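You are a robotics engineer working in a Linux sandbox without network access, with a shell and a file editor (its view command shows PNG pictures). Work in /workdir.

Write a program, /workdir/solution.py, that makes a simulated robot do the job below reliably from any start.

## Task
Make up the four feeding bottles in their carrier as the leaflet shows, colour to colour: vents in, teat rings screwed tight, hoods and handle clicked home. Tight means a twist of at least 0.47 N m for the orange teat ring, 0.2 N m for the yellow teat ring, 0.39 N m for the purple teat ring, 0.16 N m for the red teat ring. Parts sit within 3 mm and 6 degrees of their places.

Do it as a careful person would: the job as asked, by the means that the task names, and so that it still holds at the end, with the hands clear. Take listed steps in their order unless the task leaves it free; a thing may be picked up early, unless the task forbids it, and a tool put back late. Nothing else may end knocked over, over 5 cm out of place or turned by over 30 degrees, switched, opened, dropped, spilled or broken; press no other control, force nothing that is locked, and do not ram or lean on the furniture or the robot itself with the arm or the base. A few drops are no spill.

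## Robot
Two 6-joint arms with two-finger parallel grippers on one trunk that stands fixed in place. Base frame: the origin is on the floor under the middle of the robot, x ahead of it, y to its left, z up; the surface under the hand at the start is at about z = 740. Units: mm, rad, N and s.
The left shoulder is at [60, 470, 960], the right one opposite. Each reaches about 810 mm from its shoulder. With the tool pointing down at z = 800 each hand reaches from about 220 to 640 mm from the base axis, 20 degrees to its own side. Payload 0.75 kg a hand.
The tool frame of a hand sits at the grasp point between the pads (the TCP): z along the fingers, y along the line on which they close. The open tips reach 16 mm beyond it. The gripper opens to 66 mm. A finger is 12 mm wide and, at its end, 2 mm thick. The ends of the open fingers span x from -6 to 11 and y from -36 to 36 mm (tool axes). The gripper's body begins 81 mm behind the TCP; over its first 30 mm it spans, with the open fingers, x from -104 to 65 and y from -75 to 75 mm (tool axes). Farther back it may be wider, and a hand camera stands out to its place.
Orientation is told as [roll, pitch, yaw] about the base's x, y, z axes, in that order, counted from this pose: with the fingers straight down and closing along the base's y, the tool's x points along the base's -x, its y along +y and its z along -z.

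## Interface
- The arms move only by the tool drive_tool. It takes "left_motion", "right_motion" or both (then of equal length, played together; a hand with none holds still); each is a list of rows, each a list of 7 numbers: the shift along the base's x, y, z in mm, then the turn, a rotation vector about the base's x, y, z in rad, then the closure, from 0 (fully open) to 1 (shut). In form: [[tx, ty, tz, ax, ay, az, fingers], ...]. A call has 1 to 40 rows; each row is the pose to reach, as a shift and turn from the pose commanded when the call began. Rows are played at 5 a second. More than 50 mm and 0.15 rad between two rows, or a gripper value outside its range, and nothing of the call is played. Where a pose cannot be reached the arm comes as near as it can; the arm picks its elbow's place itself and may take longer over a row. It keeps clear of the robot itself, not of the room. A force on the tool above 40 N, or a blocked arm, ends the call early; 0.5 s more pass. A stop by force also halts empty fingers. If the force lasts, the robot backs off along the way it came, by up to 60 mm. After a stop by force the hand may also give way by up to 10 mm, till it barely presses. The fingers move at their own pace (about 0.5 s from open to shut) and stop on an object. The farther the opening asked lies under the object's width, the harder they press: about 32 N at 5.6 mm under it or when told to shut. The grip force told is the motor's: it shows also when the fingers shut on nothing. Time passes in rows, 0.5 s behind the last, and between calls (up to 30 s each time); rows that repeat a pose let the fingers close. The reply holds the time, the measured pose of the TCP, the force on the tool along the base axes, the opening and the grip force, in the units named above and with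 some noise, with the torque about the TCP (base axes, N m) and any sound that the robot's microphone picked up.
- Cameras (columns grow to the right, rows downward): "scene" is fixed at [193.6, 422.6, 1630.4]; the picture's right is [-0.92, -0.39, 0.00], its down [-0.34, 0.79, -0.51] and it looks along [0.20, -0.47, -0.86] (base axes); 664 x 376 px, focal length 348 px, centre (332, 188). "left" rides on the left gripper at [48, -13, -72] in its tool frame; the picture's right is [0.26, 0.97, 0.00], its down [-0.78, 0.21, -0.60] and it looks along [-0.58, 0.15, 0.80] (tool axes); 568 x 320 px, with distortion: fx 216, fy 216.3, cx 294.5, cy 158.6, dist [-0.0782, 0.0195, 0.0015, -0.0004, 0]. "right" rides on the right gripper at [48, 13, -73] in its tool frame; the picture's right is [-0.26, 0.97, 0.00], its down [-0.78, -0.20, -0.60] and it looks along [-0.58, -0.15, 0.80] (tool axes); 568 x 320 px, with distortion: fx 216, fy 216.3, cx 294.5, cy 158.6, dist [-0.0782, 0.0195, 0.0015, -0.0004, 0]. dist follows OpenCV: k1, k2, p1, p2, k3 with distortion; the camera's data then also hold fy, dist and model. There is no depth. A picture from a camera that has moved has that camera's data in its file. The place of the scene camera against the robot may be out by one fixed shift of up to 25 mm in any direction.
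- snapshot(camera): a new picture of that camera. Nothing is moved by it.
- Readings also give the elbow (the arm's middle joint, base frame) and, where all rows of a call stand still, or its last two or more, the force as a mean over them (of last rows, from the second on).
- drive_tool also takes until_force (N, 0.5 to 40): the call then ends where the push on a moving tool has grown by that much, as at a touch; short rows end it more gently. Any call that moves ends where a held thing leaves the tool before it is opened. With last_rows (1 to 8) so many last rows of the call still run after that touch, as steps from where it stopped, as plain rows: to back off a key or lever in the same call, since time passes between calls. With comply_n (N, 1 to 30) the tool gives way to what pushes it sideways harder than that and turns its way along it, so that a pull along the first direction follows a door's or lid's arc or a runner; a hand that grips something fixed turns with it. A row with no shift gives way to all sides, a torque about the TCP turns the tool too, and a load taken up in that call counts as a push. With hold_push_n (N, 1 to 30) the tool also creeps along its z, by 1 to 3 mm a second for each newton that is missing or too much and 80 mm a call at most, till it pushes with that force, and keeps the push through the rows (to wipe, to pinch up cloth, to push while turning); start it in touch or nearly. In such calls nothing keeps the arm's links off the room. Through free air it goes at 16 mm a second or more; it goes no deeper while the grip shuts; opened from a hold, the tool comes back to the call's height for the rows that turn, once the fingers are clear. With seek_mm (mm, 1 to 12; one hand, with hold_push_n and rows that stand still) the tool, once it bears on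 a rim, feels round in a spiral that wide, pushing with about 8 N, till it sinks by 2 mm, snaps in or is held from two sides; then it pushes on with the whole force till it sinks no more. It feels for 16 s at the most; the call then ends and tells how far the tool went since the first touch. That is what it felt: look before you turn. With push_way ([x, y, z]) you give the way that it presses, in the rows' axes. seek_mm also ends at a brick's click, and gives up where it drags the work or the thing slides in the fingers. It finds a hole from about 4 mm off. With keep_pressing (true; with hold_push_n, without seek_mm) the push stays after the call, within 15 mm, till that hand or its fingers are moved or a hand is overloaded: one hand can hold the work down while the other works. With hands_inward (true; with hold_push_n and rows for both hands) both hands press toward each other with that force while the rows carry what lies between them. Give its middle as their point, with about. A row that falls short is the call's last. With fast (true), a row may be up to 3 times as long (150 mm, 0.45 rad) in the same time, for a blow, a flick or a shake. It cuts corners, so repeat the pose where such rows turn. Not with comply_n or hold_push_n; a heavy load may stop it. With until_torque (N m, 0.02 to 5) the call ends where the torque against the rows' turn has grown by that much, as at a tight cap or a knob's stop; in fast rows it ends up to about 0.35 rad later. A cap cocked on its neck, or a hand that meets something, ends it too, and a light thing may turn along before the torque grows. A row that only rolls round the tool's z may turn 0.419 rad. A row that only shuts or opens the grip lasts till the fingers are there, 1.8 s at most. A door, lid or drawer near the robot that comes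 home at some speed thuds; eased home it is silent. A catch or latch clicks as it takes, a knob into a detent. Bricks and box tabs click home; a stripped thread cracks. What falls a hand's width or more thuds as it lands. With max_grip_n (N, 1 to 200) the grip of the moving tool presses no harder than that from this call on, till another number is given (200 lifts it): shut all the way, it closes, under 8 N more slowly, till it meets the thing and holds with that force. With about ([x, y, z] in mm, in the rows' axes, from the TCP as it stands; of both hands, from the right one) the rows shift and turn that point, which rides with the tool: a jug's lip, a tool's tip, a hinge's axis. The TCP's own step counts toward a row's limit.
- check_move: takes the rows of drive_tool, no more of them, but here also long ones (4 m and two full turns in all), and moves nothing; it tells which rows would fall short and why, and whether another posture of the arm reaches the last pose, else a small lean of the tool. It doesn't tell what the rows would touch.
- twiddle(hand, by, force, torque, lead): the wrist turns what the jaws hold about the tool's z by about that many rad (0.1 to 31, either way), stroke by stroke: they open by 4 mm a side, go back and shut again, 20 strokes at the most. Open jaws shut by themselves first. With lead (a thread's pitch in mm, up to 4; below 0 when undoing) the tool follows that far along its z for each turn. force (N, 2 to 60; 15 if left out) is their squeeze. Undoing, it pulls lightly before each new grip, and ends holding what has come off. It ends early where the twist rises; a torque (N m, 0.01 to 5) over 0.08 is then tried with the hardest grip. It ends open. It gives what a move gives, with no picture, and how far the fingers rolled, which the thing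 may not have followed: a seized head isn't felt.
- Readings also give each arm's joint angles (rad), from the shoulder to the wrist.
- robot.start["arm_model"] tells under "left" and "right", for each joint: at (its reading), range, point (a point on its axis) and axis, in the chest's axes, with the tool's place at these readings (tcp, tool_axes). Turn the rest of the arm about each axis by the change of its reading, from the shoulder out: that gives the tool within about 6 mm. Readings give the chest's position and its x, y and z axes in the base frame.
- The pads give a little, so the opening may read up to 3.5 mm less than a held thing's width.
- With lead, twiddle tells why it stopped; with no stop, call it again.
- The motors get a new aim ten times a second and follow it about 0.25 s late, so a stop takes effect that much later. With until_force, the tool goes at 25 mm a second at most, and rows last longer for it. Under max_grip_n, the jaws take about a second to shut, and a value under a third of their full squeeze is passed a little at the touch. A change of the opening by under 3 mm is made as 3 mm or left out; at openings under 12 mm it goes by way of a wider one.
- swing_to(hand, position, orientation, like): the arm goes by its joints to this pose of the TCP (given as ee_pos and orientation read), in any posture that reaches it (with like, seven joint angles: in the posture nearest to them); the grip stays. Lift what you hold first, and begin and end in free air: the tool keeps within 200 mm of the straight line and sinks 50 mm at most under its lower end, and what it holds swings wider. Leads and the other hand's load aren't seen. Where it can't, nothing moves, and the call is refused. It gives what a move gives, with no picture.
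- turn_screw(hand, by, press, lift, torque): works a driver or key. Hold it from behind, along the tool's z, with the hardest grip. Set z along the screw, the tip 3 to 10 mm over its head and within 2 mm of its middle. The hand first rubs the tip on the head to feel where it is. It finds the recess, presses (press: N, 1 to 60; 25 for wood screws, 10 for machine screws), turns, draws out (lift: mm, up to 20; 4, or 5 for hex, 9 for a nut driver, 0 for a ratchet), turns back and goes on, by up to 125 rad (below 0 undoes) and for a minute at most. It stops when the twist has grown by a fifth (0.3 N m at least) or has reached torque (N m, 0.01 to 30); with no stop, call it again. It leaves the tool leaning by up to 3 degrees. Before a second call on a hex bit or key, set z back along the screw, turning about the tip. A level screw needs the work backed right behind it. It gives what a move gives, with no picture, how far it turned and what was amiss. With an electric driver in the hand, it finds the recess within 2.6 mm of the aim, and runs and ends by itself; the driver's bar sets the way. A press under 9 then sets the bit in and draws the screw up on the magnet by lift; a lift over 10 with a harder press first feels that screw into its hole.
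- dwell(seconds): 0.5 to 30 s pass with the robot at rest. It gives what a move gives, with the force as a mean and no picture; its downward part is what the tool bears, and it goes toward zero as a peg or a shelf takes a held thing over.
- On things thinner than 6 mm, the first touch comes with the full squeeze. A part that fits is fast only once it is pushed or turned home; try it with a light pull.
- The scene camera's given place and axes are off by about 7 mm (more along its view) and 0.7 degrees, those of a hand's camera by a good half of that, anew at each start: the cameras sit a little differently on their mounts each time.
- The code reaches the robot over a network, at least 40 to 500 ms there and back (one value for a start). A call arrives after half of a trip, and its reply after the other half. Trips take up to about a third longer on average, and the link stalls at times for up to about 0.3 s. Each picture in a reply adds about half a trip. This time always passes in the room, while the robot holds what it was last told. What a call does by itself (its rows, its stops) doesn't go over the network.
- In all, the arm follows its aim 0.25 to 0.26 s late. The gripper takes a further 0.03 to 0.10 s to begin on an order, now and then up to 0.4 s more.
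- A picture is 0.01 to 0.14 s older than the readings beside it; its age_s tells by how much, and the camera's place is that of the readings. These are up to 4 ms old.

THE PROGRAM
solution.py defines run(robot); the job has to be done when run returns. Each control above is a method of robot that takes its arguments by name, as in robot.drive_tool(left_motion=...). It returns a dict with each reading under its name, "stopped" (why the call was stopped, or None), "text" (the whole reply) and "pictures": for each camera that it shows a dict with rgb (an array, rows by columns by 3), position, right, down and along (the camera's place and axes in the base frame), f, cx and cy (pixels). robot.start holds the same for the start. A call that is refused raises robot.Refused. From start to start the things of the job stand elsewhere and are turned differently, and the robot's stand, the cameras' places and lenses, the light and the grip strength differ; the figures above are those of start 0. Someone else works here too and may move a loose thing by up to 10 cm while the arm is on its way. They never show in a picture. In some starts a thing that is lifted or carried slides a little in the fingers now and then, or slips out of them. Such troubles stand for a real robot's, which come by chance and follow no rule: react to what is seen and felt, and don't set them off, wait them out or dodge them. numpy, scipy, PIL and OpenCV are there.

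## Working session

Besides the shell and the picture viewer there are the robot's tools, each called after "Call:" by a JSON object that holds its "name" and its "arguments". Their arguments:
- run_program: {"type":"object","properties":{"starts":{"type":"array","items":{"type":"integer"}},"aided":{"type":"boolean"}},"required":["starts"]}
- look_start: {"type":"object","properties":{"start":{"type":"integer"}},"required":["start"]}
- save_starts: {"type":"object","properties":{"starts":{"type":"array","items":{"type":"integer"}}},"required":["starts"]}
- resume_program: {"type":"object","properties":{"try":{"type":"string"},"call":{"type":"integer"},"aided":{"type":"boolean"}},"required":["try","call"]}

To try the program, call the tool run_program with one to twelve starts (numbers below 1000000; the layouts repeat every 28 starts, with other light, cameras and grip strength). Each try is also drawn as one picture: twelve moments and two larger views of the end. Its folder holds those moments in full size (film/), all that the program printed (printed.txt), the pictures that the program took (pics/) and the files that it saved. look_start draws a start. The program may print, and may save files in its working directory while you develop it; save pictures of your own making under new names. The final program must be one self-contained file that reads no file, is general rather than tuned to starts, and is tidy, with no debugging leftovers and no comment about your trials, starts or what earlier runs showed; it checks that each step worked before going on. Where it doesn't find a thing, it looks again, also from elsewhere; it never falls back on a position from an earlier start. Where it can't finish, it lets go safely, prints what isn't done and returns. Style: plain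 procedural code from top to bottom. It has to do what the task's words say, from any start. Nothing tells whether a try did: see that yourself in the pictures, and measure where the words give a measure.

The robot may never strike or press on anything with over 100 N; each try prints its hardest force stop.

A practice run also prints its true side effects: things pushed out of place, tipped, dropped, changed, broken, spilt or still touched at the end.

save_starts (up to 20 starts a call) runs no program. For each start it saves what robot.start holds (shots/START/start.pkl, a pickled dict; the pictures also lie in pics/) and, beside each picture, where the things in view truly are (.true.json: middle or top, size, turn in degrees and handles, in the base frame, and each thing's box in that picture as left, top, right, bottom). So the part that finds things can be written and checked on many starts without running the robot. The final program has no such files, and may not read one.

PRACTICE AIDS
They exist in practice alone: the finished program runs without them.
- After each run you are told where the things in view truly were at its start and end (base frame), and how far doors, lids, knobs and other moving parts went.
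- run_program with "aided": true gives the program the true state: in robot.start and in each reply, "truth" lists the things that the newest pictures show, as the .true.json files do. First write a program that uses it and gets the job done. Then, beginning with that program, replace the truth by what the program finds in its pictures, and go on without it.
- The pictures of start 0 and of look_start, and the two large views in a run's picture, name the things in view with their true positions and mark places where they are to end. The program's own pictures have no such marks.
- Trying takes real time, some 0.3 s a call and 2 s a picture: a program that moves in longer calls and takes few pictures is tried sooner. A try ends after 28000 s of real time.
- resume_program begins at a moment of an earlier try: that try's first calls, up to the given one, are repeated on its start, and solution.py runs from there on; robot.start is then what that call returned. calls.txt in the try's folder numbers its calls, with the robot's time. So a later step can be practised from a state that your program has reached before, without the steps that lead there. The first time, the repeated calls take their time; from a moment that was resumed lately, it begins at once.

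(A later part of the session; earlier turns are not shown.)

```bash
cd /workdir/dev; cat p8_carry.py
```

```text
# ---------------------------------------------------------------- taking and placing

# Grips: height on the thing's axis, depth beyond the TCP, width there, opening beforehand, tilts of the hand in degrees.
GRIPS = {'bottle': [(74, 3, 49.6, 66, [88]), (106, 10, 36, 58, range(0, 61, 10)), (70, 4, 49.6, 66, range(0, 61, 15))],
         'capped': [(74, 3, 49.6, 66, [88]), (106, 10, 47, 66, range(0, 61, 10)), (70, 4, 49.6, 66, range(30, 61, 15))],
         'vent': [(73, 8, 35.8, 52, range(0, 101, 10)), (48, 11, 10, 23, [60, 80, 100]), (28, 12, 10, 23, [80, 100])],
         'ring': [(7, 12, 47, 64, range(0, 101, 10))],
         'hood': [(14, 8, 44.5, 60, range(0, 131, 10))],
         'handle': [(187, 8, 16, 40, range(0, 91, 10)), (158, 12, 14, 32, [45, 55, 65]), (146, 12, 14, 32, [35, 45]), (100, 12, 14, 32, [90])]}
TOP_HEAVY = ('vent', 'handle')
# How far over its seat a thing is let go or pressed, and by how much it may stop short of that.
LAST_STEPS = {'bottle': (-0.5, 4.5), 'vent': (9, 9), 'hood': (4, 9), 'handle': (3, 4.5)}
# How far a seated thing may be off: sideways, in degrees, and upward while it is not pressed home.
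LEEWAY = {'bottle': (3.5, 4, 0), 'vent': (3.5, 7, 0), 'ring': (3, 5, 0), 'hood': (3, 8, 6), 'handle': (5, 6, 6)}

UNSEATED = np.array([4, 4, 3, 5, 5, 0])


def grips_of(thing):
    """Rows of: height, depth, width, opening, tilt, flip."""
    kind = 'capped' if thing['kind'] == 'bottle' and any(t['kind'] == 'ring' for t in riders(thing)) else thing['kind']
    return np.array([(*grip[:4], np.radians(tilt), flip) for grip in GRIPS[kind] for tilt in grip[4] for flip in (0, 1) if tilt or not flip])


def grip_poses(thing):
    """The tool's pose in the thing's axes, for each grip and azimuth."""
    height, depth, _, _, tilt, flip = grips_of(thing).T[..., None]
    R = tool_axes(AZIMUTHS, tilt, flip)
    pad = 0.0 if thing['kind'] == 'ring' else 3.0
    return frame(UP * height[..., None] - pad * R[..., 0] - depth[..., None] * R[..., 2], R)


def grip_costs(hand, thing, pose):
    """The cost of taking or leaving the thing at a pose, for each grip and azimuth."""
    grips, tools = grips_of(thing), grip_poses(thing)
    if norm(pose[:3, 3] - S[hand]['shoulder']) > 900:
        return np.full(tools.shape[:2], np.inf)
    wide, width = (np.repeat(grips[:, k], len(AZIMUTHS)) for k in (3, 2))
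    cost = rate(hand, thing, pose, tools.reshape(-1, 4, 4), wide, width)[0].reshape(tools.shape[:2])
    T = pose @ tools
    cost = cost + 0.8 * np.arccos(np.clip(-T[..., 2, 2], -1, 1)) + 12 * np.abs(T[..., 2, 1]) * (pose[2, 2] < 0.9)
    if thing['kind'] == 'handle':
        cost[(grips[:, :1] > 180) & (np.abs(np.cos(AZIMUTHS)) > 0.01)] = np.inf
    return cost


def leaving_costs(hand, thing, pose):
    """The same for a place where the thing may be turned as suits the arm."""
    cost = grip_costs(hand, thing, pose)
    if thing['kind'] == 'handle':
        return np.minimum(cost, np.roll(cost, len(AZIMUTHS) // 2, 1))
    return np.broadcast_to(cost.min(1, keepdims=True), cost.shape)


def spots_for(thing, lying):
    """Free places on and between the trays where a thing can stand, or lie, while it is gripped anew."""
    tilt, height = next(rest for rest in RESTS[thing['kind']] if (0 < rest[0] < 3) == lying)
    left, right = where(the('tray', 'left')), where(the('tray', 'right'))
    points = [apply(left, (50, y, 0)) for y in (0, -70, 70)] + [apply(right, (-20, y, 0)) for y in (0, 70, -70)]
    if not lying:
        points += [apply(left, (x, y, 0)) for x in (0, 50) for y in (-105, 105)] + [apply(right, (x, y, 0)) for x in (-62, 20) for y in (99, 33, -33)]
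        points += [share * apply(left, (x, -140, 0)) + (1 - share) * apply(right, (x, 140, 0)) for share in (0.15, 0.85, 0.3, 0.7, 0.5) for x in (-75, 0)]
    solids, spots = solids_but(thing), []
    for point, yaw in product(points, np.arange(0, 6.28, 0.785 if lying else 7)):
        R = rot_z(yaw) @ rot_y(tilt)
        spot = frame(np.r_[point[:2] - R[:2, 2] * thing['bulk'][-1, 2] / 2, floor_under(point) + height], R)
        if gaps(lining(thing, spot), solids).min() > 6 and norm(twist(where(thing), spot)[:3]) > 30:
            spots.append(spot)
    return spots


def holding(hand):
    """Whether the fingers still have the thing, which may have slid till they caught a narrower part of it."""
    thing, opening = held_by(hand), S[hand]['opening']
    if thing is not None and opening < thing['width'] - 7:
        corners = [(abs(2 * r - opening - 1.5), z) for t in family(thing)
                   for r, z in np.concatenate([part['profile'] for part in t['pieces']]) + (0, (inverse(where(thing)) @ where(t))[2, 3])]
        misfit, height = min([corner for corner in corners if corner[1] > thing['height']], default=(np.inf, 0))
        if misfit < 6 and opening > 10 and S['reply'][hand + '_grip_force'] > 4:
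            put(thing, hand, where(thing) @ frame((thing['height'] - height) * UP), SLID)
            thing.update(height=height, width=opening + 1.5)
        else:
            lose(thing)
    return held_by(hand) is not None


def in_the_way(other, lines):
    return clearance(other, S[other]['q'][None], OPEN, arm_solids(OTHER[other], lines))[0] < 5


def approach(hand, goal, lines):
    """Takes an arm to a posture, the other one out of its way and clear of the postures that will follow."""
    if in_the_way(OTHER[hand], lines):
        rest(OTHER[hand])
    return travel(hand, goal) or (not bumped() and rest(OTHER[hand]) and travel(hand, goal))


def watch(hand, point, lines, turn=None):
    """Takes an empty hand to where its camera sees a point, clear of the other arm's postures."""
    Y = apply(inverse(true_camera(hand, S[hand]['q'])), point)
    in_view = norm(Y) < 480 and abs(Y[0]) < 0.5 * Y[2] and -0.55 < Y[1] / Y[2] < -0.27
    if not (held_by(hand) or in_view and turn is None):
        travel(hand, viewpoint(hand, point, 370, heading(outward(hand, point) + (turn or 0)) * 0.81 - UP * 0.58, lines))


def pick(hand, thing, grip, azimuth):
    """Takes a thing with one of its grips and lifts it free."""
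    height, _, width, wide = grips_of(thing)[grip, :4]
    G = grip_poses(thing)[grip, azimuth]
    planned = where(thing)
    lines = rate(hand, thing, planned, G[None], wide, width)[1][0]
    set_opening(hand, wide)
    if not approach(hand, lines[3], lines[[0, 3, 6]]):
        return False
    for back in (BACK, 22):
        loosen(thing, doubt(thing, 3 if back == BACK else 1))
        look(hand)
        if thing['lost'] or norm(twist(planned @ G, where(thing) @ G)[:3]) > 12:
            move(hand, backed(tool(hand), BACK - back))
            return False
        T = backed(where(thing) @ G, 22 * (back == BACK))
        if not move(hand, T, step=20 if back == BACK else 9) or settle(hand, T, 1.0, 2) > 8 or bumped():
            move(hand, backed(where(thing) @ G, BACK))
            return False
    lift, before = lift_for(thing, where(thing)), where(thing)
    set_grip(hand, 0, max_grip_n=12 if thing['kind'] == 'hood' else 200)
    if abs(S[hand]['opening'] - width + 1.5) > 5:
        set_grip(hand, wide)
        move(hand, backed(tool(hand), BACK))
        loosen(thing, doubt(thing, 10))
        look(hand)
        return False
    pose = inverse(tool(hand)) @ before
    point, axis = apply(pose, UP * height), pose[:3, 2]
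    R = swing(axis, axis * (1, 0, 1)) @ pose[:3, :3]
    if thing['on'] is not None:
        loosen(root_of(thing), doubt(root_of(thing), 1.5))
    put(thing, hand, tool(hand) @ frame(point * (1, 0, 1) - R[:, 2] * height, R), IN_HAND * 0.6)
    thing.update(grip=(grip, azimuth), height=height, width=width, wide=wide, home=False)
    move(hand, shifted(tool(hand), UP * lift), step=12)
    if holding(hand):
        look(hand)
    return holding(hand)


def let_go(hand, on, pose, sigma):
    thing = held_by(hand)
    set_grip(hand, thing['wide'])
    put(thing, on, pose, sigma)
    move(hand, backed(tool(hand), BACK), step=15)


def ways_to(hand, goal):
    """For each turn of the held thing about its axis at a goal: the turn, its cost and the postures of its lines."""
    thing = held_by(hand)
    turns = frame(R=rot_z(np.array([0, np.pi]) if thing['kind'] == 'handle' else AZIMUTHS))
    return turns, *rate(hand, thing, goal, turns @ inverse(thing['pose']), thing['wide'], thing['width'])


def hover(hand, on, seat):
    """Brings the held thing over its seat. Gives the tool's pose as a function of the thing's height over the seat."""
    thing = held_by(hand)
    turns, cost, lines = ways_to(hand, base_pose(on) @ seat)
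    k = (cost + 0.2 * np.abs(lines[:, 0] - S[hand]['q']).sum(1)).argmin()
    if not (np.isfinite(cost[k]) and approach(hand, lines[k, 6], lines[k, [0, 3, 6]]) and holding(hand)):
        return None
    return lambda height: shifted(base_pose(on) @ seat @ turns[k], UP * height) @ inverse(thing['pose']) if held_by(hand) else tool(hand)


def aim_at(hand, aim, height, on, both_sides=False):
    """Looks with both hands, the other one from two sides if asked, and sets the held thing right at a height over its seat."""
    thing, other = held_by(hand), OTHER[hand]
    lines = joints_for(hand, np.array([aim(0), backed(aim(0), BACK), aim(height / 2), aim(height + 5)]), S[hand]['q'][4])
    point = (aim(height + 13) @ thing['pose'])[:3, 3]
    turns = sorted((0.6, -0.6), key=lambda turn: abs(heading(outward(other, point) + turn) @ tool(hand)[:3, 1]))
    watch(other, point, lines, turns[0] if both_sides else None)
    loosen(thing, IN_HAND * 0.7)
    loosen(root_of(on), doubt(root_of(on), 1.5))
    if both_sides:
        look(other)
        watch(other, point, lines, turns[1])
        turns = [0.0]
    for _ in range(3):
        look(hand)
        look(other)
        while thing['support'] < 0.4 and turns and holding(hand) and not held_by(other):
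            watch(other, point, lines, turns.pop())
            look(other)
        off = twist(tool(hand), aim(height))
        if root_of(on)['lost'] or not holding(hand) or norm(off[:3]) > 30:
            return False
        settle(hand, aim(height))
        if norm(off[:2]) < 3 and norm(off[3:5]) < 2:
            break
    return holding(hand)


def lower(hand, aim, height, step=6, short=4.5):
    """Lowers the held thing; tells whether it got there."""
    moved = move(hand, aim(height), step=step, free=False)
    return moved and tool(hand)[2, 3] - aim(height)[2, 3] < short and holding(hand)


def went_in(hand, aim):
    """Looks whether the foot of the held thing is in its seat."""
    thing = held_by(hand)
    loosen(thing, IN_HAND)
    look(hand)
    look(OTHER[hand])
    return holding(hand) and thing['support'] > 0.4 and norm((where(thing) - aim(0) @ thing['pose'])[:2, 3]) < 7


def place(hand, on, seat, click=False):
    """Puts the held thing on a seat, which is given in the axes of the thing that it goes on, or on a free spot."""
    thing = held_by(hand)
    lift, entry = lift_for(thing, base_pose(on) @ seat), lift_for(thing, base_pose(on) @ seat, 3) - 12
    last, short = LAST_STEPS[thing['kind']] if on else (-0.5, 8)
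    deep = on is not None and thing['kind'] == 'handle'
    aim = hover(hand, on, seat)
    if aim is None or deep and not (aim_at(hand, aim, lift, on) and move(hand, aim(entry + 12), step=15) and holding(hand)):
        return False
    S['snapped'] = False
    for _ in range(3):
        if on is None:
            look(hand)
            settle(hand, aim(entry + 6), 1.2, 2)
        elif not aim_at(hand, aim, entry + 7, on, deep):
            break
        if lower(hand, aim, max(entry - 9, last)) and lower(hand, aim, last, 10, short):
            settle(hand, aim(last), 1.5, 1)
            if click and holding(hand):
                set_grip(hand, 0, max_grip_n=200)
                thing['home'] = push_home(hand, aim(1), (10, 18, 24, 28))
            if holding(hand) and (thing['home'] or not deep or went_in(hand, aim)):
                pose = aim(0) @ thing['pose']
                if on is None:
                    let_go(hand, None, shifted(pose, (where(thing) - pose)[:3, 3] * (1, 1, 0)), np.zeros(6))
                else:
                    let_go(hand, on, pose, np.array([1.0, 1.0, 2.0, 2.0, 2.0, 0]))
                loosen(root_of(thing), doubt(root_of(thing), 2))
                return True
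        move(hand, shifted(tool(hand), UP * (aim(entry + 10) - tool(hand))[2, 3]), step=12)
        if not holding(hand):
            return False
    if deep and holding(hand):
        move(hand, shifted(tool(hand), UP * (lift - entry)), step=15)
    return False


def best_grip(costs):
    """The cost, hand, grip and azimuth of the cheapest entry."""
    return min(((cost.min(), hand, *np.unravel_index(cost.argmin(), cost.shape)) for hand, cost in costs.items()), key=lambda o: o[0])


def best_detour(thing, first, wanted):
    """The cheapest way by a spot: its cost, the first hand, grip and azimuth, and the spot."""
    best = (np.inf,)
    for lying in (False, True)[thing['kind'] in TOP_HEAVY:]:
        for spot in spots_for(thing, lying):
            if best[0] < (12 if lying else 6):
                break
            there = {hand: leaving_costs(hand, thing, spot) for hand in HANDS}
            onward = best_grip({hand: there[hand] + wanted[hand] for hand in HANDS})[0]
            cost, *how = best_grip({hand: there[hand] + first[hand] for hand in HANDS})
            best = min(best, (cost + min(onward, 40 + 20 * lying) + 3 + 3 * lying, *how, spot), key=lambda o: o[0])
    return best


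def take(thing, wanted):
    """Gets a thing into a hand with a grip for which wanted(hand) tells a finite cost; gives that hand."""
    refused = {hand: np.zeros(grip_poses(thing).shape[:2]) for hand in HANDS}
    unsure = False
    for _ in range(8):
        if thing['on'] in HANDS:
            holding(thing['on'])
        if thing['lost'] and (not search(lambda: not thing['lost'], where(thing)[:3, 3]) or thing['on'] is not None):
            return None
        if thing['on'] is None and (unsure or lies(thing)):
            inspect(thing)
            if thing['lost']:
                continue
        onward = {hand: wanted(hand) for hand in HANDS}
        if thing['on'] in HANDS:
            first = {hand: refused[hand] + np.inf for hand in HANDS}
            first[thing['on']][thing['grip']] = 0
        else:
            first = {hand: grip_costs(hand, thing, where(thing)) + refused[hand] + (np.inf if held_by(hand) else 0) for hand in HANDS}
        plan = (*best_grip({hand: first[hand] + onward[hand] for hand in HANDS}), None)
        if plan[0] > 9 and not (thing['on'] in HANDS and np.isfinite(plan[0])):
            plan = min(plan, best_detour(thing, first, onward), key=lambda o: o[0])
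        if not np.isfinite(plan[0]):
            if unsure or thing['on'] is not None:
                return None
            unsure = True
            continue
        _, hand, grip, azimuth, spot = plan
        if thing['on'] != hand and not pick(hand, thing, grip, azimuth):
            refused[hand][grip, np.arange(azimuth - 2, azimuth + 3) % len(AZIMUTHS)] += 1
        elif spot is None:
            return hand
        elif place(hand, None, spot):
            look(hand)
    return None


def confirm(thing, seat, hand):
    """Looks whether a thing sits on its seat; if not, it counts as loose."""
    seen = 0
    for k, (viewer, turn) in enumerate(((hand, None), (OTHER[hand], None), (hand, 0.0), (hand, 1.0), (hand, -1.0))):
        if turn is None:
            look(viewer)
        elif not view_from(viewer, apply(where(thing), UP * thing['bulk'][-1, 2]), 220, turn, 0.7):
            continue
        seen += thing['support'] > 0.5
        if seen and k > 0:
            break
    shift, tilt, proud = LEEWAY[thing['kind']]
    top = UP * thing['bulk'][-1, 2]
    if seen and norm((apply(thing['pose'], top) - apply(seat, top))[:2]) < shift + 1.5 and -shift < thing['pose'][2, 3] - seat[2, 3] < shift + proud \
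            and np.degrees(angle(thing['pose'][:3, 2], seat[:3, 2])) < tilt:
        pose = frame(seat[:3, 3] + UP * np.clip(thing['pose'][2, 3] - seat[2, 3], 0, proud), swing(thing['pose'][:3, 2], seat[:3, 2]) @ thing['pose'][:3, :3])
        put(thing, thing['on'], base_pose(thing['on']) @ pose, standing(0.7))
        thing['home'] |= thing['kind'] in ('bottle', 'vent')
        return True
    put(thing, None, where(thing), UNSEATED)
    thing.update(lost=not seen, home=False)
    return False


def put_down(hand):
    """Stands or lays what a hand holds on a free spot."""
    if not holding(hand):
        return True
    look(hand)
    thing = held_by(hand)
    spots = [(ways_to(hand, spot)[1].min() + (8 if lying else 30 * (thing['kind'] in TOP_HEAVY)), spot)
             for lying in (False, True) for spot in spots_for(thing, lying)]
    for cost, spot in sorted(spots, key=lambda o: o[0])[:4]:
        if np.isfinite(cost) and holding(hand) and place(hand, None, spot):
            look(hand)
    return held_by(hand) is None


def bring(thing, on, seat, click=False):
    """Takes a thing from wherever it is and seats it; where that fails twice, it is gripped anew."""
    for attempt in range(5):
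        if root_of(on)['lost'] and not search(lambda: not root_of(on)['lost'], where(on)[:3, 3]):
            return False
        hand = take(thing, lambda hand: leaving_costs(hand, thing, where(on) @ seat))
        if hand is None:
            return False
        if place(hand, on, seat, click) and confirm(thing, seat, hand):
            return True
        if attempt % 2 and holding(hand):
            put_down(hand)
    return False
```

```bash
cd /workdir/dev; cat p9_ring.py p9_z.py
```

```text
# ---------------------------------------------------------------- screwing a ring on

TWISTS = {'orange': 0.47, 'yellow': 0.2, 'purple': 0.39, 'red': 0.16}
ROLL = 2.8
BY_BAND, BY_RING = (0, 0), (2, 0)
THREAD = 9.5


def first_grip(thing, only):
    """Costs that allow nothing but the first of a thing's grips, and that with one hand."""
    shape = grip_poses(thing).shape[:2]
    return lambda hand: np.where((np.arange(shape[0])[:, None] == 0) & (hand == only), np.zeros(shape), np.inf)


def ring_posture(bottle_pose, hold, height, roll):
    """The right arm's posture that has the ring in line with the bottle at a height over its foot; hold is the ring's pose in the hand."""
    T = bottle_pose @ frame(UP * height) @ inverse(hold)
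    for _ in range(2):
        q = joints_for('right', T, 1)
        T = bottle_pose @ frame(R=rot_z(-S['right']['sign'] * (roll - q[..., 5]))) @ np.linalg.inv(bottle_pose) @ T
    return joints_for('right', T, 1)


def station(bottle, hold):
    """The left arm's posture that holds the bottle low and where the right hand can turn the ring on it."""
    x, y, z, turn = (a.ravel() for a in np.meshgrid(np.arange(260, 500, 20), np.arange(-240, 121, 30), TRAY + np.array([25, 55, 100, 150, 190]), np.arange(-0.9, 0.91, 0.3)))
    here = where(bottle)
    azimuth = np.arctan2(y - S['left']['shoulder'][1], x - S['left']['shoulder'][0]) + turn
    along = tool('left')[:3, 2]
    poses = frame(np.c_[x, y, z], rot_z(azimuth - np.arctan2(along[1], along[0])) @ swing(here[:3, 2], UP) @ here[:3, :3])
    left, cost = postures('left', (poses @ inverse(bottle['pose']))[:, None])
    right = [ring_posture(poses, hold, height, 0.0) for height in (95, 150)]
    front = apply(inverse(S['desk']), poses[:, :3, 3])[:, 0]
    cost = cost + 0.5 * (strain(right[0]) + strain(right[1])) + (z - TRAY) / 60 + 3 * ramp(front, -70, -150)
    solids = solids_but(bottle, held_by('right'))
    order = np.argsort(cost)[:np.isfinite(cost).sum()]
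    for some in np.array_split(order, len(order) // 40 + 1):
        gap = clearance('left', left[some, 0], S['left']['opening'], solids, load_balls('left'))
        for roll in np.arange(-2.8, 2.9, 0.7):
            gap = np.minimum(gap, clearance('right', right[0][some] + (0, 0, 0, 0, 0, roll), OPEN, solids))
        if (gap > 15).any():
            return left[some[gap > 15][0], 0]
    return None


def astray(thing):
    """Whether a held part has slid too far in the fingers, or the bottle has tipped toward the left hand, where the right one would graze it."""
    if thing['on'] not in HANDS:
        return False
    point = UP * grips_of(thing)[thing['grip'][0], 0]
    off = norm(apply(grip_poses(thing)[thing['grip']] @ thing['pose'], point) - point)
    return off > (9 if thing['kind'] == 'bottle' else 6) or thing['on'] == 'left' and thing['pose'][2, 2] < -0.11


def ring_height(bottle, hold):
    return (inverse(where(bottle)) @ tool('right') @ hold)[2, 3]


def felt_twist():
    """The torque against tightening, the wrist's own friction included."""
    return -float(read_pose(S['reply'], 'right')[:3, 2] @ S['reply']['right_torque'])


def turn_ring(axis, hold, heights, roll, **options):
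    """Rolls the right wrist to an angle, round a fixed axis and from one height on it to another."""
    start = S['right']['q'][5]
    shares = np.linspace(0, 1, 2 + int(abs(roll - start) / 0.14))[1:]
    path = [ring_posture(axis, hold, np.interp(s, (0, 1), heights), start + s * (roll - start)) for s in shares]
    return follow('right', path, free=False, **options)


def land_ring(bottle, ring):
    """Brings the ring down over the bottle's neck. Gives the bottle's pose before they touched."""
    def over(pose, height):
        return true_tool('right', ring_posture(pose, ring['pose'], height, -ROLL))

    above = over(where(bottle), 150)
    if not travel('right', joints_for('right', shifted(above, -30 * above[:3, 0]), 1)):
        return None
    loosen(bottle, IN_HAND * 0.7)
    loosen(ring, IN_HAND * 0.3)
    look('right')
    look('left')
    move('right', over(where(bottle), 150), over(where(bottle), 126), step=15)
    for aside, direction in ((0, 0), (0, 0), (1.8, 0), (1.8, 2.1), (1.8, 4.2)):
        look('left')
        look('right')
        if not (holding('left') and holding('right')) or astray(bottle) or astray(ring):
            break
        axis = shifted(where(bottle), aside * heading(direction))
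        for _ in range(5):
            if norm(twist(tool('right'), over(axis, 124))[:2]) < 1.1:
                break
            move('right', over(axis, 124))
        move('right', over(axis, 109), step=4, free=False)
        if ring_height(bottle, ring['pose']) < 114:
            move('right', over(axis, 101), step=4, free=False)
            if ring_height(bottle, ring['pose']) < 110:
                return axis
        move('right', over(axis, 128), step=8)
        loosen(bottle, IN_HAND * 0.7)
    move('right', shifted(tool('right'), 20 * UP))
    return None


def release_ring(bottle, ring, axis, hold):
    """Lets go of the ring on the bottle and finds both anew."""
    if not holding('left'):
        return
    height = ring_height(bottle, hold)
    moved = (tool('right') @ hold)[:3, 3] - apply(where(bottle), UP * height)
    put(bottle, 'left', shifted(where(bottle), moved * ramp(norm(moved), 2, 5)), IN_HAND * (1 + norm(moved) / 8))
    lean_on('right', ring_posture(axis, hold, height, S['right']['q'][5]), np.zeros(3), 1)
    set_grip('right', OPEN, max_grip_n=200)
    put(ring, bottle, where(bottle) @ (RING_SEAT if ring['home'] else frame(UP * height)), np.array([0.3, 0.3, 1.5, 1.0, 1.0, 0]))
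    look('right')
    look('left')


def start_thread(bottle, ring):
    """Sets the ring on and gives it its first turn; takes it off again if it binds."""
    axis, hold = land_ring(bottle, ring), ring['pose']
    if axis is None:
        return False
    for roll in np.linspace(-ROLL, ROLL, 4)[1:]:
        if not turn_ring(axis, hold, (96, 96), roll, until_torque=0.25):
            turn_ring(axis, hold, (104, 112), -ROLL, until_torque=0.5)
            move('right', shifted(tool('right'), 35 * UP), step=5, until_force=12)
            if ring_height(bottle, hold) > 120 or not holding('right'):
                return False
            break
        S['frictions'].append(felt_twist())
    ring['turned'] = S['right']['q'][5] + ROLL
    release_ring(bottle, ring, axis, hold)
    return holding('left')


def twist_on(needed, before):
    """Twists the ring on in ever smaller steps, till it has twice taken the needed torque with some to spare, or takes no more.

    Gives the torques between ring and bottle, each the mean of what both hands felt."""
    goal, felt, peak = 1.15 * needed + 0.06, [0.0], S['right']['q'][5]
    while sorted(before + felt)[-2] < goal and S['right']['q'][5] < min(peak + 0.1, ROLL + 0.15):
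        step = np.clip((goal - max(before + felt)) / (5 * needed), 0.025, 0.15)
        if not (drive('right', [command('right') + (0, 0, 0, 0, 0, step)] * 3) and holding('left')):
            break
        felt.append((felt_twist() - np.median(S['frictions']) - S['reply']['left_torque'][2] - 0.01) / 2)
        peak = S['right']['q'][5] if felt[-1] == max(felt) else peak
    return felt


def leave_to_right(bottle, ring, hold):
    """The left hand lets go and leaves the bottle to the right one, which has it by the ring."""
    drive('right', [S['right']['q'] - sag('right', S['right']['q'])] * 2)
    set_grip('left', OPEN)
    put(bottle, 'right', tool('right') @ hold @ inverse(RING_SEAT), IN_HAND * 1.5)
    put(ring, bottle, where(bottle) @ RING_SEAT, standing(0.5))
    bottle.update(grip=BY_RING, height=106, width=47, wide=OPEN, lost=False)
    look('left')


def renew_grip(bottle, ring, hold):
    """The left hand takes the bottle afresh while the right one has it by the ring."""
    height, depth, width = grips_of(bottle)[0, :3]
    leave_to_right(bottle, ring, hold)
    settle('left', shifted(tool('left'), apply(where(bottle), UP * height) - apply(tool('left'), (3, 0, depth))), 1.2)
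    set_grip('left', 0)
    put(bottle, 'left', where(bottle), IN_HAND)
    bottle.update(grip=BY_BAND, height=height, width=width)


def tighten(bottle, ring, hold):
    """Gives the torque that the ring has taken. Where the bottle slips too soon, it is gripped afresh."""
    needed, felt = TWISTS[ring['colour']], [0.0]
    drive('right', [command('right')] * 3, max_grip_n=200)
    for attempt in range(4):
        if attempt:
            renew_grip(bottle, ring, hold)
        felt += twist_on(needed, felt)
        taken = np.mean(sorted(felt)[-2:])
        if not (0.3 < taken < needed + 0.07 and S['right']['q'][5] < ROLL - 0.1 and holding('left')):
            break
    return taken


def run_down(bottle, ring):
    """One more stroke: runs the ring down in a light grip and, once it sits, tightens it in a hard one.

    A ring that resists elsewhere than at the end of its thread has to do so again in another grip."""
    hold, height = inverse(grip_poses(ring)[0, 0]), ring['pose'][2, 3] - 3
    start, end = -1.2 if ring['resisted'] else -ROLL, ROLL - 0.6
    drive('right', [np.r_[command('right')[:5], start]])
    look('right')
    axis = where(bottle)
    settle('right', true_tool('right', ring_posture(axis, hold, height, start)), 1.5)
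    hold, taken = hold @ frame(UP * 3), 0.0
    for _ in range(4):
        set_grip('right', 0, max_grip_n=8)
        heights = height - 0.6 * (np.array([S['right']['q'][5], end]) - start)
        if S['right']['opening'] < 42 or turn_ring(axis, hold, heights, end, until_torque=0.07) or not holding('left'):
            break
        taken = tighten(bottle, ring, hold)
        if taken > 0.1 or S['right']['q'][5] > end - 0.2:
            break
    resists = taken > TWISTS[ring['colour']] + 0.02
    ring['turned'] += S['right']['q'][5] - start
    ring['home'] = resists and (ring['resisted'] or abs(ring['turned'] - THREAD) < 0.9)
    ring['resisted'] = resists
    if S['right']['opening'] > 42 and (not holding('left') or ring['home'] and suits_right_hand(bottle)):
        leave_to_right(bottle, ring, hold)
        move('left', backed(tool('left'), BACK + 20))
        look('left')
    else:
        release_ring(bottle, ring, axis, hold)


def suits_right_hand(bottle):
    seat = where(the('carrier')) @ socket_seat(bottle['colour'])
    return leaving_costs('right', bottle, seat)[BY_RING] + 1 < leaving_costs('left', bottle, seat)[BY_BAND]


def hold_out(bottle, ring):
    """Takes the bottle with the left hand and the ring with the right one, and holds the bottle ready."""
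    for part in (ring, bottle):
        if astray(part):
            put_down(part['on'])
    parts = [(bottle, 'left')] + [(ring, 'right')] * (ring['on'] is not bottle)
    if not (all(take(part, first_grip(part, hand)) for part, hand in parts) and bottle['on'] == 'left'):
        return False
    left = station(bottle, ring['pose'] if ring['on'] == 'right' else inverse(grip_poses(ring)[0, 0]))
    return left is not None and approach('left', left, left[None]) and holding('left')


def screw_ring(ring):
    bottle = the('bottle', ring['colour'])
    for _ in range(4):
        if not (part_on(bottle, 'vent')['home'] and hold_out(bottle, ring)):
            return False
        if ring['on'] is bottle:
            if not travel('right', ring_posture(where(bottle), inverse(grip_poses(ring)[0, 0]), 150, -ROLL)):
                continue
        elif not start_thread(bottle, ring):
            continue
        for _ in range(4):
            if holding('left') and not ring['home'] and not astray(bottle):
                run_down(bottle, ring)
        if held_by('right') is None:
            move('right', backed(tool('right'), 75))
            rest('right')
        if ring['home']:
            return True
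    return False


# ---------------------------------------------------------------- the job

def socket_seat(colour):
    return frame((*SOCKETS[colour], 6))


def seat_bottle(bottle):
    return bring(bottle, the('carrier'), socket_seat(bottle['colour']))


def loose_vents():
    return [t for t in things('vent') if not isinstance(t['on'], dict) and not t['lost']]


def fit_vent(bottle):
    if part_on(bottle, 'vent') and confirm(part_on(bottle, 'vent'), VENT_SEAT, 'left'):
        return True
    if not search(loose_vents, where(the('tray', 'left'))[:3, 3]):
        return False
    onward = np.minimum(leaving_costs('left', loose_vents()[0], where(bottle) @ VENT_SEAT), 50)
    vent = min(loose_vents(), key=lambda t: np.minimum(grip_costs('left', t, where(t)) + onward, 100).min() + t['misses'])
    vent['misses'] += 3
    return bring(vent, bottle, VENT_SEAT)


def press(thing, height):
    """Presses on a thing's top with the shut fingertips until it snaps in."""
    azimuth, tilt, flip = (a.ravel() for a in np.meshgrid(AZIMUTHS[::2], np.radians(np.arange(0, 61, 10)), (0, 1)))
    R = tool_axes(azimuth, tilt, flip)
    corner = np.where(tilt == 0, 3.4, np.where(flip, -1.6, 8.4))
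    tools = frame(UP * height - corner[:, None] * R[..., 0] - 16.3 * R[..., 2], R)
    options = {hand: rate(hand, thing, where(thing), shifted(tools, 4 * UP), 0, 0) for hand in HANDS}
    cost, hand, k = best_grip({hand: cost + 2 * tilt + 0.2 * np.abs(q[:, 0] - S[hand]['q']).sum(1) for hand, (cost, q) in options.items()})
    lines = options[hand][1][k]
    if not (np.isfinite(cost) and approach(hand, lines[2], lines[[0, 3]])):
        return False
    look(hand)
    set_opening(hand, 0)
    settle(hand, shifted(where(thing) @ tools[k], 8 * UP), 1.0)
    S['snapped'] = False
    thing['home'] = push_home(hand, where(thing) @ tools[k], (10, 18, 24, 29, 33, 36))
    move(hand, shifted(tool(hand), 15 * UP), backed(shifted(tool(hand), 15 * UP), 45))
    set_grip(hand, OPEN)
    loosen(thing, np.array([0.5, 0.5, 2.0, 1.0, 1.0, 0]))
    return hand


def click_on(thing, on, seat, height):
    """Seats a thing that snaps in and presses on it if it has not done so in the grip. If that fails too, it counts as loose."""
    if thing['on'] is not on and not bring(thing, on, seat, True):
        return False
    hand = not thing['home'] and press(thing, height)
    if hand and confirm(thing, seat, hand) and not thing['home']:
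        put(thing, None, where(thing), UNSEATED)
    return thing['home']


def click_hood(hood):
    return click_on(hood, the('ring', hood['colour']), HOOD_SEAT, 48)


def click_handle(handle):
    """Where no hand can both take the handle and set it in the right way round, it first stands it in turned."""
    def cost(seat):
        return best_grip({hand: taking[hand] + leaving_costs(hand, handle, where(carrier) @ seat) for hand in HANDS})[0]

    carrier = the('carrier')
    if handle['on'] is None and upright(handle):
        taking = {hand: grip_costs(hand, handle, where(handle)) for hand in HANDS}
        if cost(HANDLE_SEAT) > 8:
            turned = min((HANDLE_SEAT @ frame(3 * UP, rot_z(a)) for a in AZIMUTHS[3:36:3]), key=cost)
            if cost(turned) < 8 and bring(handle, carrier, turned):
                put(handle, None, where(handle), doubt(handle, 2))
    return click_on(handle, carrier, HANDLE_SEAT, 194)


def far_first(kind, hand):
    carrier = where(the('carrier'))
    return sorted(things(kind), key=lambda t: -norm((carrier @ socket_seat(t['colour']))[:3, 3] - S[hand]['shoulder']))


def open_steps():
    """What is still to do, in the leaflet's order: a description, the step and the thing that it is about."""
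    bottles = far_first('bottle', 'left')
    steps = [('%s is not in its socket', seat_bottle, t) for t in bottles if not t['home']]
    steps += [('%s has no vent', fit_vent, t) for t in bottles if not (part_on(t, 'vent') and part_on(t, 'vent')['home'])]
    steps += [('%s is not screwed tight', screw_ring, t) for t in far_first('ring', 'left') if not t['home']]
    steps += [('%s is not clicked home', click_hood, t) for t in far_first('hood', 'right') if not t['home']]
    return steps + [('%s is not clicked home', click_handle, t) for t in things('handle') if not t['home']]


def work():
    failures = []
    for _ in range(60):
        if not open_steps():
            break
        words, step, thing = open_steps()[0]
        if not (all(put_down(hand) for hand in HANDS if held_by(hand) is not thing) and step(thing)):
            failures.append(words % thing['name'])
            if failures.count(failures[-1]) > 3:
                break


def run(robot):
    begin(robot)
    if not survey():
        print('Nothing is done. Not found:', ', '.join(missing(set(RESTS))))
        return
    work()
    for hand in HANDS:
        put_down(hand)
        rest(hand)
    for words, _, thing in open_steps():
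        print('Not done: the', words % thing['name'])
```

```bash
cd /workdir/dev; cat p4_find.py p7_survey.py
```

```text
# ---------------------------------------------------------------- finding things

# How a thing can come to rest: the tilt of its axis and the height of its foot over the floor.
RESTS = {'socket': [(0, 0)], 'bottle': [(0, 0), (1.571, 24.8)], 'vent': [(0, 0), (1.39, 5)], 'ring': [(0, 0), (1.85, 23)],
         'hood': [(0, 0), (3.142, 48), (1.65, 22.5)], 'handle': [(0, 0), (1.571, 8)]}
IN_HAND = np.array([2.0, 0.4, 2.0, 0.6, 2.5, 0.6])
SLID = np.array([12.0, 1.0, 12.0, 1.2, 9.0, 1.2])


def upright(thing):
    return where(thing)[2, 2] > 0.95


def lies(thing):
    return thing['on'] is None and not upright(thing)


def doubt(thing, xy):
    """How unsure the pose of a loose thing is when its place is known to xy."""
    if thing['kind'] == 'handle' or not upright(thing):
        tilt = 1.5 if upright(thing) else 6.0
        return np.array([xy, xy, tilt / 2, tilt, tilt, min(xy, 15) + 3])
    return standing(xy, xy * 0.6 if thing['kind'] == 'carrier' else 0.0)


def refit(view, thing, pose, sigma):
    """Tries a new pose for a thing, which is kept if the picture bears it out."""
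    saved, P, on, supports = save_state(), S['P'].copy(), thing['on'], [(t['support'], t['shown']) for t in S['things']]
    put(thing, on if on in HANDS else None, pose, np.zeros(6))
    loosen(thing, sigma if np.ndim(sigma) else doubt(thing, sigma))
    absorb(view, family(thing))
    if max(t['support'] for t in family(thing)) > (0.7 if on in HANDS else 0.55):
        thing['lost'] = False
        return True
    S['P'], thing['on'] = P, on
    set_state(saved, np.zeros(len(P)))
    for t, (support, shown) in zip(S['things'], supports):
        t['support'], t['shown'] = support, shown
    return False


def lay_down(thing):
    """Takes into account that a lying thing touches the table or a tray."""
    T = where(thing)
    balls = lining(thing, T)
    heights = balls[:, 2] - balls[:, 3] - floor_under(balls[:, :3])
    lowest = heights.argmin()
    J = (lever(balls[lowest, :3] - T[:3, 3]) @ thing_jacobian(thing))[2]
    gain = S['P'] @ J / (J @ S['P'] @ J + 2.5 ** 2 + max(heights[lowest], 0) ** 2)
    set_state(save_state(), -gain * heights[lowest])
    S['P'] -= np.outer(gain, J @ S['P'])


def point_right(view, bottle):
    """A bottle's band looks the same from both ends; the long end is where the picture is pale."""
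    poses = where(bottle), where(bottle) @ frame(142.7 * UP, rot_y(np.pi))
    a, b = ((render(view, [(None, bottle['pieces'][0], pose)])[1] >= 0) & (view['open'] > 0) for pose in poses)
    pale = [view['small'][SHADES.index('white')][mask] for mask in (a & ~b, b & ~a)]
    if min(map(len, pale)) > 40 and pale[1].mean() > pale[0].mean() + 0.25:
        put(bottle, None, poses[1], doubt(bottle, 3))


def best_rest(view, blob, kind, colour, shade, anyhow):
    """The pose at which a kind of thing best explains a patch of colour, and how well."""
    pieces = shape(kind, colour)
    tinted = pieces[0]['profile'][np.nonzero(pieces[0]['shades'] == shade)[0][:, None] + (0, 1)].reshape(-1, 2)
    middle = apply(pieces[0]['place'], (0, 0, np.average(tinted[:, 1], weights=tinted[:, 0] + 1)))
    centre = np.argwhere(blob).mean(0)[::-1] * STRIDE
    reach = 4 + 0.25 * STRIDE * np.ptp(np.argwhere(blob), axis=0).max()
    best = (0.0, None)
    for tilt, height in RESTS[kind][:None if anyhow else 1]:
        for yaw in np.arange(0, 6.28, 0.262) if 0 < tilt < 3 else np.arange(0, 3.14, 0.262) if kind == 'handle' else [0.0]:
            R = rot_z(yaw) @ rot_y(tilt)
            level, uv = floor_under(on_level(view, centre, TRAY + 20)) + height + R[2] @ middle, centre
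            for _ in range(3):
                pose = frame(on_level(view, uv, level) - R @ middle, R)
                mask = render(view, [(None, part, pose @ part['place']) for part in pieces])[1] == shade
                if not 0.3 < (mask * view['open']).sum() / blob.sum() < 3:
                    break
                score, shift, share = match_mask(view, mask, shade, reach)
                uv = uv + shift
                if share > 0.6 and score - 0.08 * (tilt > 0) > best[0]:
                    best = (score - 0.08 * (tilt > 0), frame(on_level(view, uv, level) - R @ middle, R))
                if norm(shift) < 5 or score < 0.4:
                    break
    return best


def on_a_tray(view, point):
    if 'trays' not in view:
        view['trays'] = np.zeros(view['open'].shape, np.uint8)
        green = cv2.morphologyEx(np.uint8(view['small'][SHADES.index('green')] > 0.5), cv2.MORPH_CLOSE, np.ones((5, 5), np.uint8))
        for contour in cv2.findContours(green, cv2.RETR_EXTERNAL, cv2.CHAIN_APPROX_SIMPLE)[0]:
            if cv2.contourArea(contour) > 400:
                cv2.fillConvexPoly(view['trays'], cv2.convexHull(contour), 1)
    return sample(view['trays'].astype(np.float32), pixels(view, point[None]) / STRIDE)[0] > 0.3


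def wanted_kinds(colour):
    """The kinds of thing of a colour whose place isn't known."""
    counts = {'vent': 4, 'handle': 1} if colour is None else {'bottle': 1, 'ring': 1, 'hood': 1}
    kinds = [kind for kind, n in counts.items() if sum(not t['lost'] for t in things(kind, colour)) < n]
    return kinds + ['socket'] * (colour is not None and all(t['lost'] for t in things('carrier')))


def carrier_pose(sockets):
    """The pose of the carrier that fits at least three of the sockets found."""
    best = (2, None)
    for colour, a in sockets:
        for other, b in sockets:
            if other != colour:
                d, e = b - a, np.subtract(SOCKETS[other], SOCKETS[colour])
                R = rot_z(np.arctan2(d[1], d[0]) - np.arctan2(e[1], e[0]))
                pose = frame(np.r_[((a + b) / 2)[:2] - R[:2, :2] @ (SOCKETS[colour] + e / 2), TABLE], R)
                best = max(best, (len({c for c, p in sockets if norm(apply(pose, (*SOCKETS[c], 0)) - p) < 14}), pose), key=lambda o: o[0])
    return best[1]


def enter(view, kind, colour, pose):
    """Takes up a thing that was found, as a new one or as the lost one."""
    lost = [t for t in things(kind, colour) if t['lost']]
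    if lost:
        return refit(view, min(lost, key=lambda t: norm(where(t)[:3, 3] - pose[:3, 3])), pose, 12.0)
    thing = add_thing(kind, colour, pose, np.zeros(6))
    if not refit(view, thing, pose, 12.0 if 'desk' in S else 40.0):
        drop_thing(thing)


def find_on_seats(view):
    """A lost part may have fallen onto what it belongs on."""
    for kind, under, seat in (('vent', 'bottle', VENT_SEAT), ('ring', 'bottle', RING_SEAT @ frame(5 * UP)), ('hood', 'ring', HOOD_SEAT @ frame(3 * UP))):
        for thing in things(kind):
            for base in things(under, thing['colour']):
                if thing['lost'] and upright(base) and not root_of(base)['lost'] and not part_on(base, kind) and not part_on(base, 'ring'):
                    if refit(view, thing, where(base) @ seat, np.array([1.5, 1.5, 2.5, 4, 4, 0])):
                        put(thing, base, where(thing), np.array([1.0, 1.0, 2.0, 2.0, 2.0, 0]))


def discover(view):
    """Looks for missing things among the patches of colour that nothing explains."""
    find_on_seats(view)
    if not any(wanted_kinds(colour) for colour in COLOURS + (None,)):
        return
    bodies = bodies_of([t for t in S['things'] if not t['lost']])
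    shades = render(view, bodies)[1]
    sockets = []
    for shade, colour in enumerate(COLOURS + (None,)):
        explained = cv2.dilate(np.uint8(shades == shade), np.ones((5, 5), np.uint8))
        count, labels = cv2.connectedComponents(np.uint8(view['small'][shade] * view['open'] > 0.5) * (1 - explained))
        found = []
        for blob in (labels == k for k in range(1, count) if wanted_kinds(colour)):
            spot = on_level(view, np.argwhere(blob).mean(0)[::-1] * STRIDE, TRAY + 30)
            if blob.sum() >= 14 and 150 < spot[0] < 900 and abs(spot[1]) < 750:
                sight = spot - camera(view)[:3, 3]
                close = norm(sight) < 520 and unit(sight)[2] < -0.42
                fits = [(*best_rest(view, blob, kind, colour, shade, close and ('desk' in S or kind == 'vent')), kind)
                        for kind in wanted_kinds(colour)]
                found.append(max(fits, key=lambda fit: fit[0]))
        for score, pose, kind in sorted((fit for fit in found if fit[0] > 0.45), key=lambda fit: -fit[0]):
            if kind == 'socket':
                sockets.append((colour, pose[:3, 3]))
            elif kind in wanted_kinds(colour):
                foot = apply(pose, (0, 0, 50 * (kind == 'vent')))
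                if apply(inverse(S['desk']), foot)[0] < 230 if 'desk' in S else on_a_tray(view, foot):
                    enter(view, kind, colour, pose)
    pose = carrier_pose(sockets)
    if pose is not None:
        enter(view, 'carrier', None, pose)


def look(hand):
    """Takes a picture with a hand's camera and brings all that it shows up to date."""
    view = make_view(hand, S['robot'].snapshot(camera=hand)['pictures'][hand])
    for arm in HANDS:
        forget_posture(arm)
    if S[hand]['mounted'] < 2 and view['opening'] > 63:
        S[hand]['mounted'] += calibrate_mount(view)
    for thing in S['things']:
        if thing['on'] is None or thing['on'] in HANDS:
            loosen(thing, 0.03 * doubt(thing, 5) if thing['on'] is None else 0.15 * IN_HAND)
    absorb(view, S['things'])
    for thing in S['things'][:]:
        support = max(t['support'] for t in family(thing))
        if support > 0.5:
            thing['lost'] = False
        elif thing['shown'] and support < 0.3 and thing['on'] is None:
            thing['lost'] = not (refit(view, thing, where(thing), 5.0) or refit(view, thing, where(thing), 35.0))
        elif thing['shown'] and support < (0.3 if thing['on'] == hand else 0.5) and thing['on'] in HANDS:
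            for turn, sigma in ((0, 2 * IN_HAND), *product((0, 0.17, -0.17, 0.35, -0.35, 0.7, -0.7), [SLID])):
                if refit(view, thing, tool(thing['on']) @ frame(R=rot_y(turn)) @ thing['pose'], sigma):
                    break
    discover(view)
    for thing in S['things']:
        if lies(thing) and thing['support'] > 0.5:
            lay_down(thing)
            if thing['kind'] == 'bottle':
                point_right(view, thing)
    return view


# ---------------------------------------------------------------- getting to know the table

def begin(robot):
    start = robot.start
    S.clear()
    S.update(robot=robot, things=[], snapped=False, frictions=[0.12], random=np.random.default_rng(0), P=np.diag(np.tile(ARM_SIGMA, 2) ** 2))
    for hand in HANDS:
        S[hand] = make_arm(start, hand)
        S[hand]['mount'] = inverse(read_pose(start, hand)) @ picture_pose(start['pictures'][hand])
    take_readings(start)


def middle_of(kinds, otherwise):
    places = [where(t)[:3, 3] for kind in kinds for t in things(kind) if not t['lost']]
    return np.r_[np.mean(places, 0)[:2] if places else otherwise, TRAY + 30]


def missing(kinds):
    return [kind for colour in COLOURS + (None,) for kind in wanted_kinds(colour) if kind in kinds]


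def add_tray(side, kinds, views):
    """Lays a tray under its rows of parts, then moves it till the pictures show green inside its rim and none outside."""
    rows = [np.array([where(t)[:3, 3] for t in things(kind)]) for kind in kinds]
    along = np.linalg.svd(np.concatenate([row - row.mean(0) for row in rows]))[2][0]
    R = rot_z(np.arctan2(-along[0] * np.sign(along[1]), abs(along[1])))
    pose = frame((*np.mean([row.mean(0) - R[:, 0] * ROWS[kind] for row, kind in zip(rows, kinds)], 0)[:2], TRAY), R)
    out = np.repeat(rot_z(np.arange(4) * np.pi / 2)[..., 0], 15, 0)
    rim = (out + np.cross(UP, out) * np.tile(np.linspace(-0.85, 0.85, 15), 4)[:, None]) * (110, 140, 0) + 4 * UP
    for step in (5.0, 2.0, 1.0) if views else ():
        x, y, yaw = step * np.mgrid[-3:4, -3:4, -3:4].reshape(3, -1)
        poses = pose @ frame(np.c_[x, y, 0 * x], rot_z(yaw / 150))
        X = (rim + np.array([-1, 1])[:, None, None, None] * (step + 1.5) * out) @ poses[:, :3, :3].transpose(0, 2, 1) + poses[:, None, :3, 3]
        inside, outside = sum(sample(view['maps'][SHADES.index('green')], pixels(view, X)).sum(-1) for view in views)
        pose = poses[(inside - outside).argmax()]
    return add_thing('tray', side, pose, np.zeros(6))


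def survey():
    """Finds the parts, and with them the errors of both arms."""
    groups = {'left': ('bottle', 'vent'), 'right': ('ring', 'hood', 'handle')}
    views = []
    for sweep in range(4):
        for hand in HANDS[::-1]:
            side = S[hand]['shoulder'][1] / abs(S[hand]['shoulder'][1])
            if sweep and not missing(groups[hand] + ('socket',)):
                continue
            wander = np.random.default_rng(sweep).uniform(-1, 1, 3) * (sweep > 0)
            for kinds, y, turn, lean in ((groups[hand], 280, 0.0, 0.4), (groups[hand], 280, 0.8, 0.55), (groups[hand], 280, -0.8, 0.3),
                                         (('carrier',), 20, -0.4, 0.5), (('carrier',), 20, 0.5, 0.8), (groups[hand], 280, 0.2, 0.75)):
                target = middle_of(kinds, (450, side * y + 20)) + 60 * wander * (1, 1, 0)
                views.append(view_from(hand, target, 360, side * turn + wander[2], lean))
        if not missing(set(RESTS) - {'vent'}):
            break
    else:
        return False
    views = [view for view in views if view]
    trays = [where(add_tray('left', ('bottle',), views)), where(add_tray('right', ('ring', 'hood'), views))]
    across = trays[0][:3, 3] - trays[1][:3, 3]
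    S['desk'] = frame((*where(the('carrier'))[:2, 3], TRAY), rot_z(np.arctan2(-across[0], across[1]) + 0.05))
    return True


def nearer_hand(point):
    return min(HANDS, key=lambda hand: norm(S[hand]['shoulder'] - point))


def rest(hand):
    """Takes a hand up and to its own side."""
    shoulder = S[hand]['shoulder']
    inward = -0.35 * np.sign(shoulder[1])
    return travel(hand, joints_for(hand, grasp_pose(shoulder + 290 * heading(inward) + UP * 110, inward, 0.25), 1))


def inspect(thing):
    """Looks at a loose thing from close by and from two sides; it counts as lost if it doesn't look as it should."""
    supports = []
    for turn in (0.8, -0.8, 0.0):
        point = apply(where(thing), UP * thing['bulk'][-1, 2] / 2)
        hand = nearer_hand(point)
        if held_by(hand):
            hand = OTHER[hand]
        loosen(thing, doubt(thing, 4))
        if view_from(hand, point, 240, turn, 0.4):
            supports.append(thing['support'])
        if len(supports) > 1 and supports[-1] > 0.6:
            return
    thing['lost'] |= max(supports, default=1) < 0.55


def search(found, near):
    """With empty hands, looks round a point and then over the whole table, till found() says that it is enough."""
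    sweep = [apply(S['desk'], (x, y, 20)) for x in (-20, 130, -110) for y in (0, 220, -220, 440, -440)]
    for hand in () if found() else HANDS:
        put_down(hand)
    stops = [(near, turn, lean) for turn, lean in ((0, 0.3), (1.0, 0.6), (-1.0, 0.6))]
    stops += [(point, turn, 0.35) for turn in (0, 1.2) for point in sorted(sweep, key=lambda p: norm(p - near))]
    for point, turn, lean in stops:
        if found():
            break
        hand = nearer_hand(point)
        if norm(tool(OTHER[hand])[:3, 3] - point) < 300:
            rest(OTHER[hand])
        if not held_by(hand):
            view_from(hand, np.r_[point[:2], TRAY + 40], 320, turn, lean)
    return found()
```

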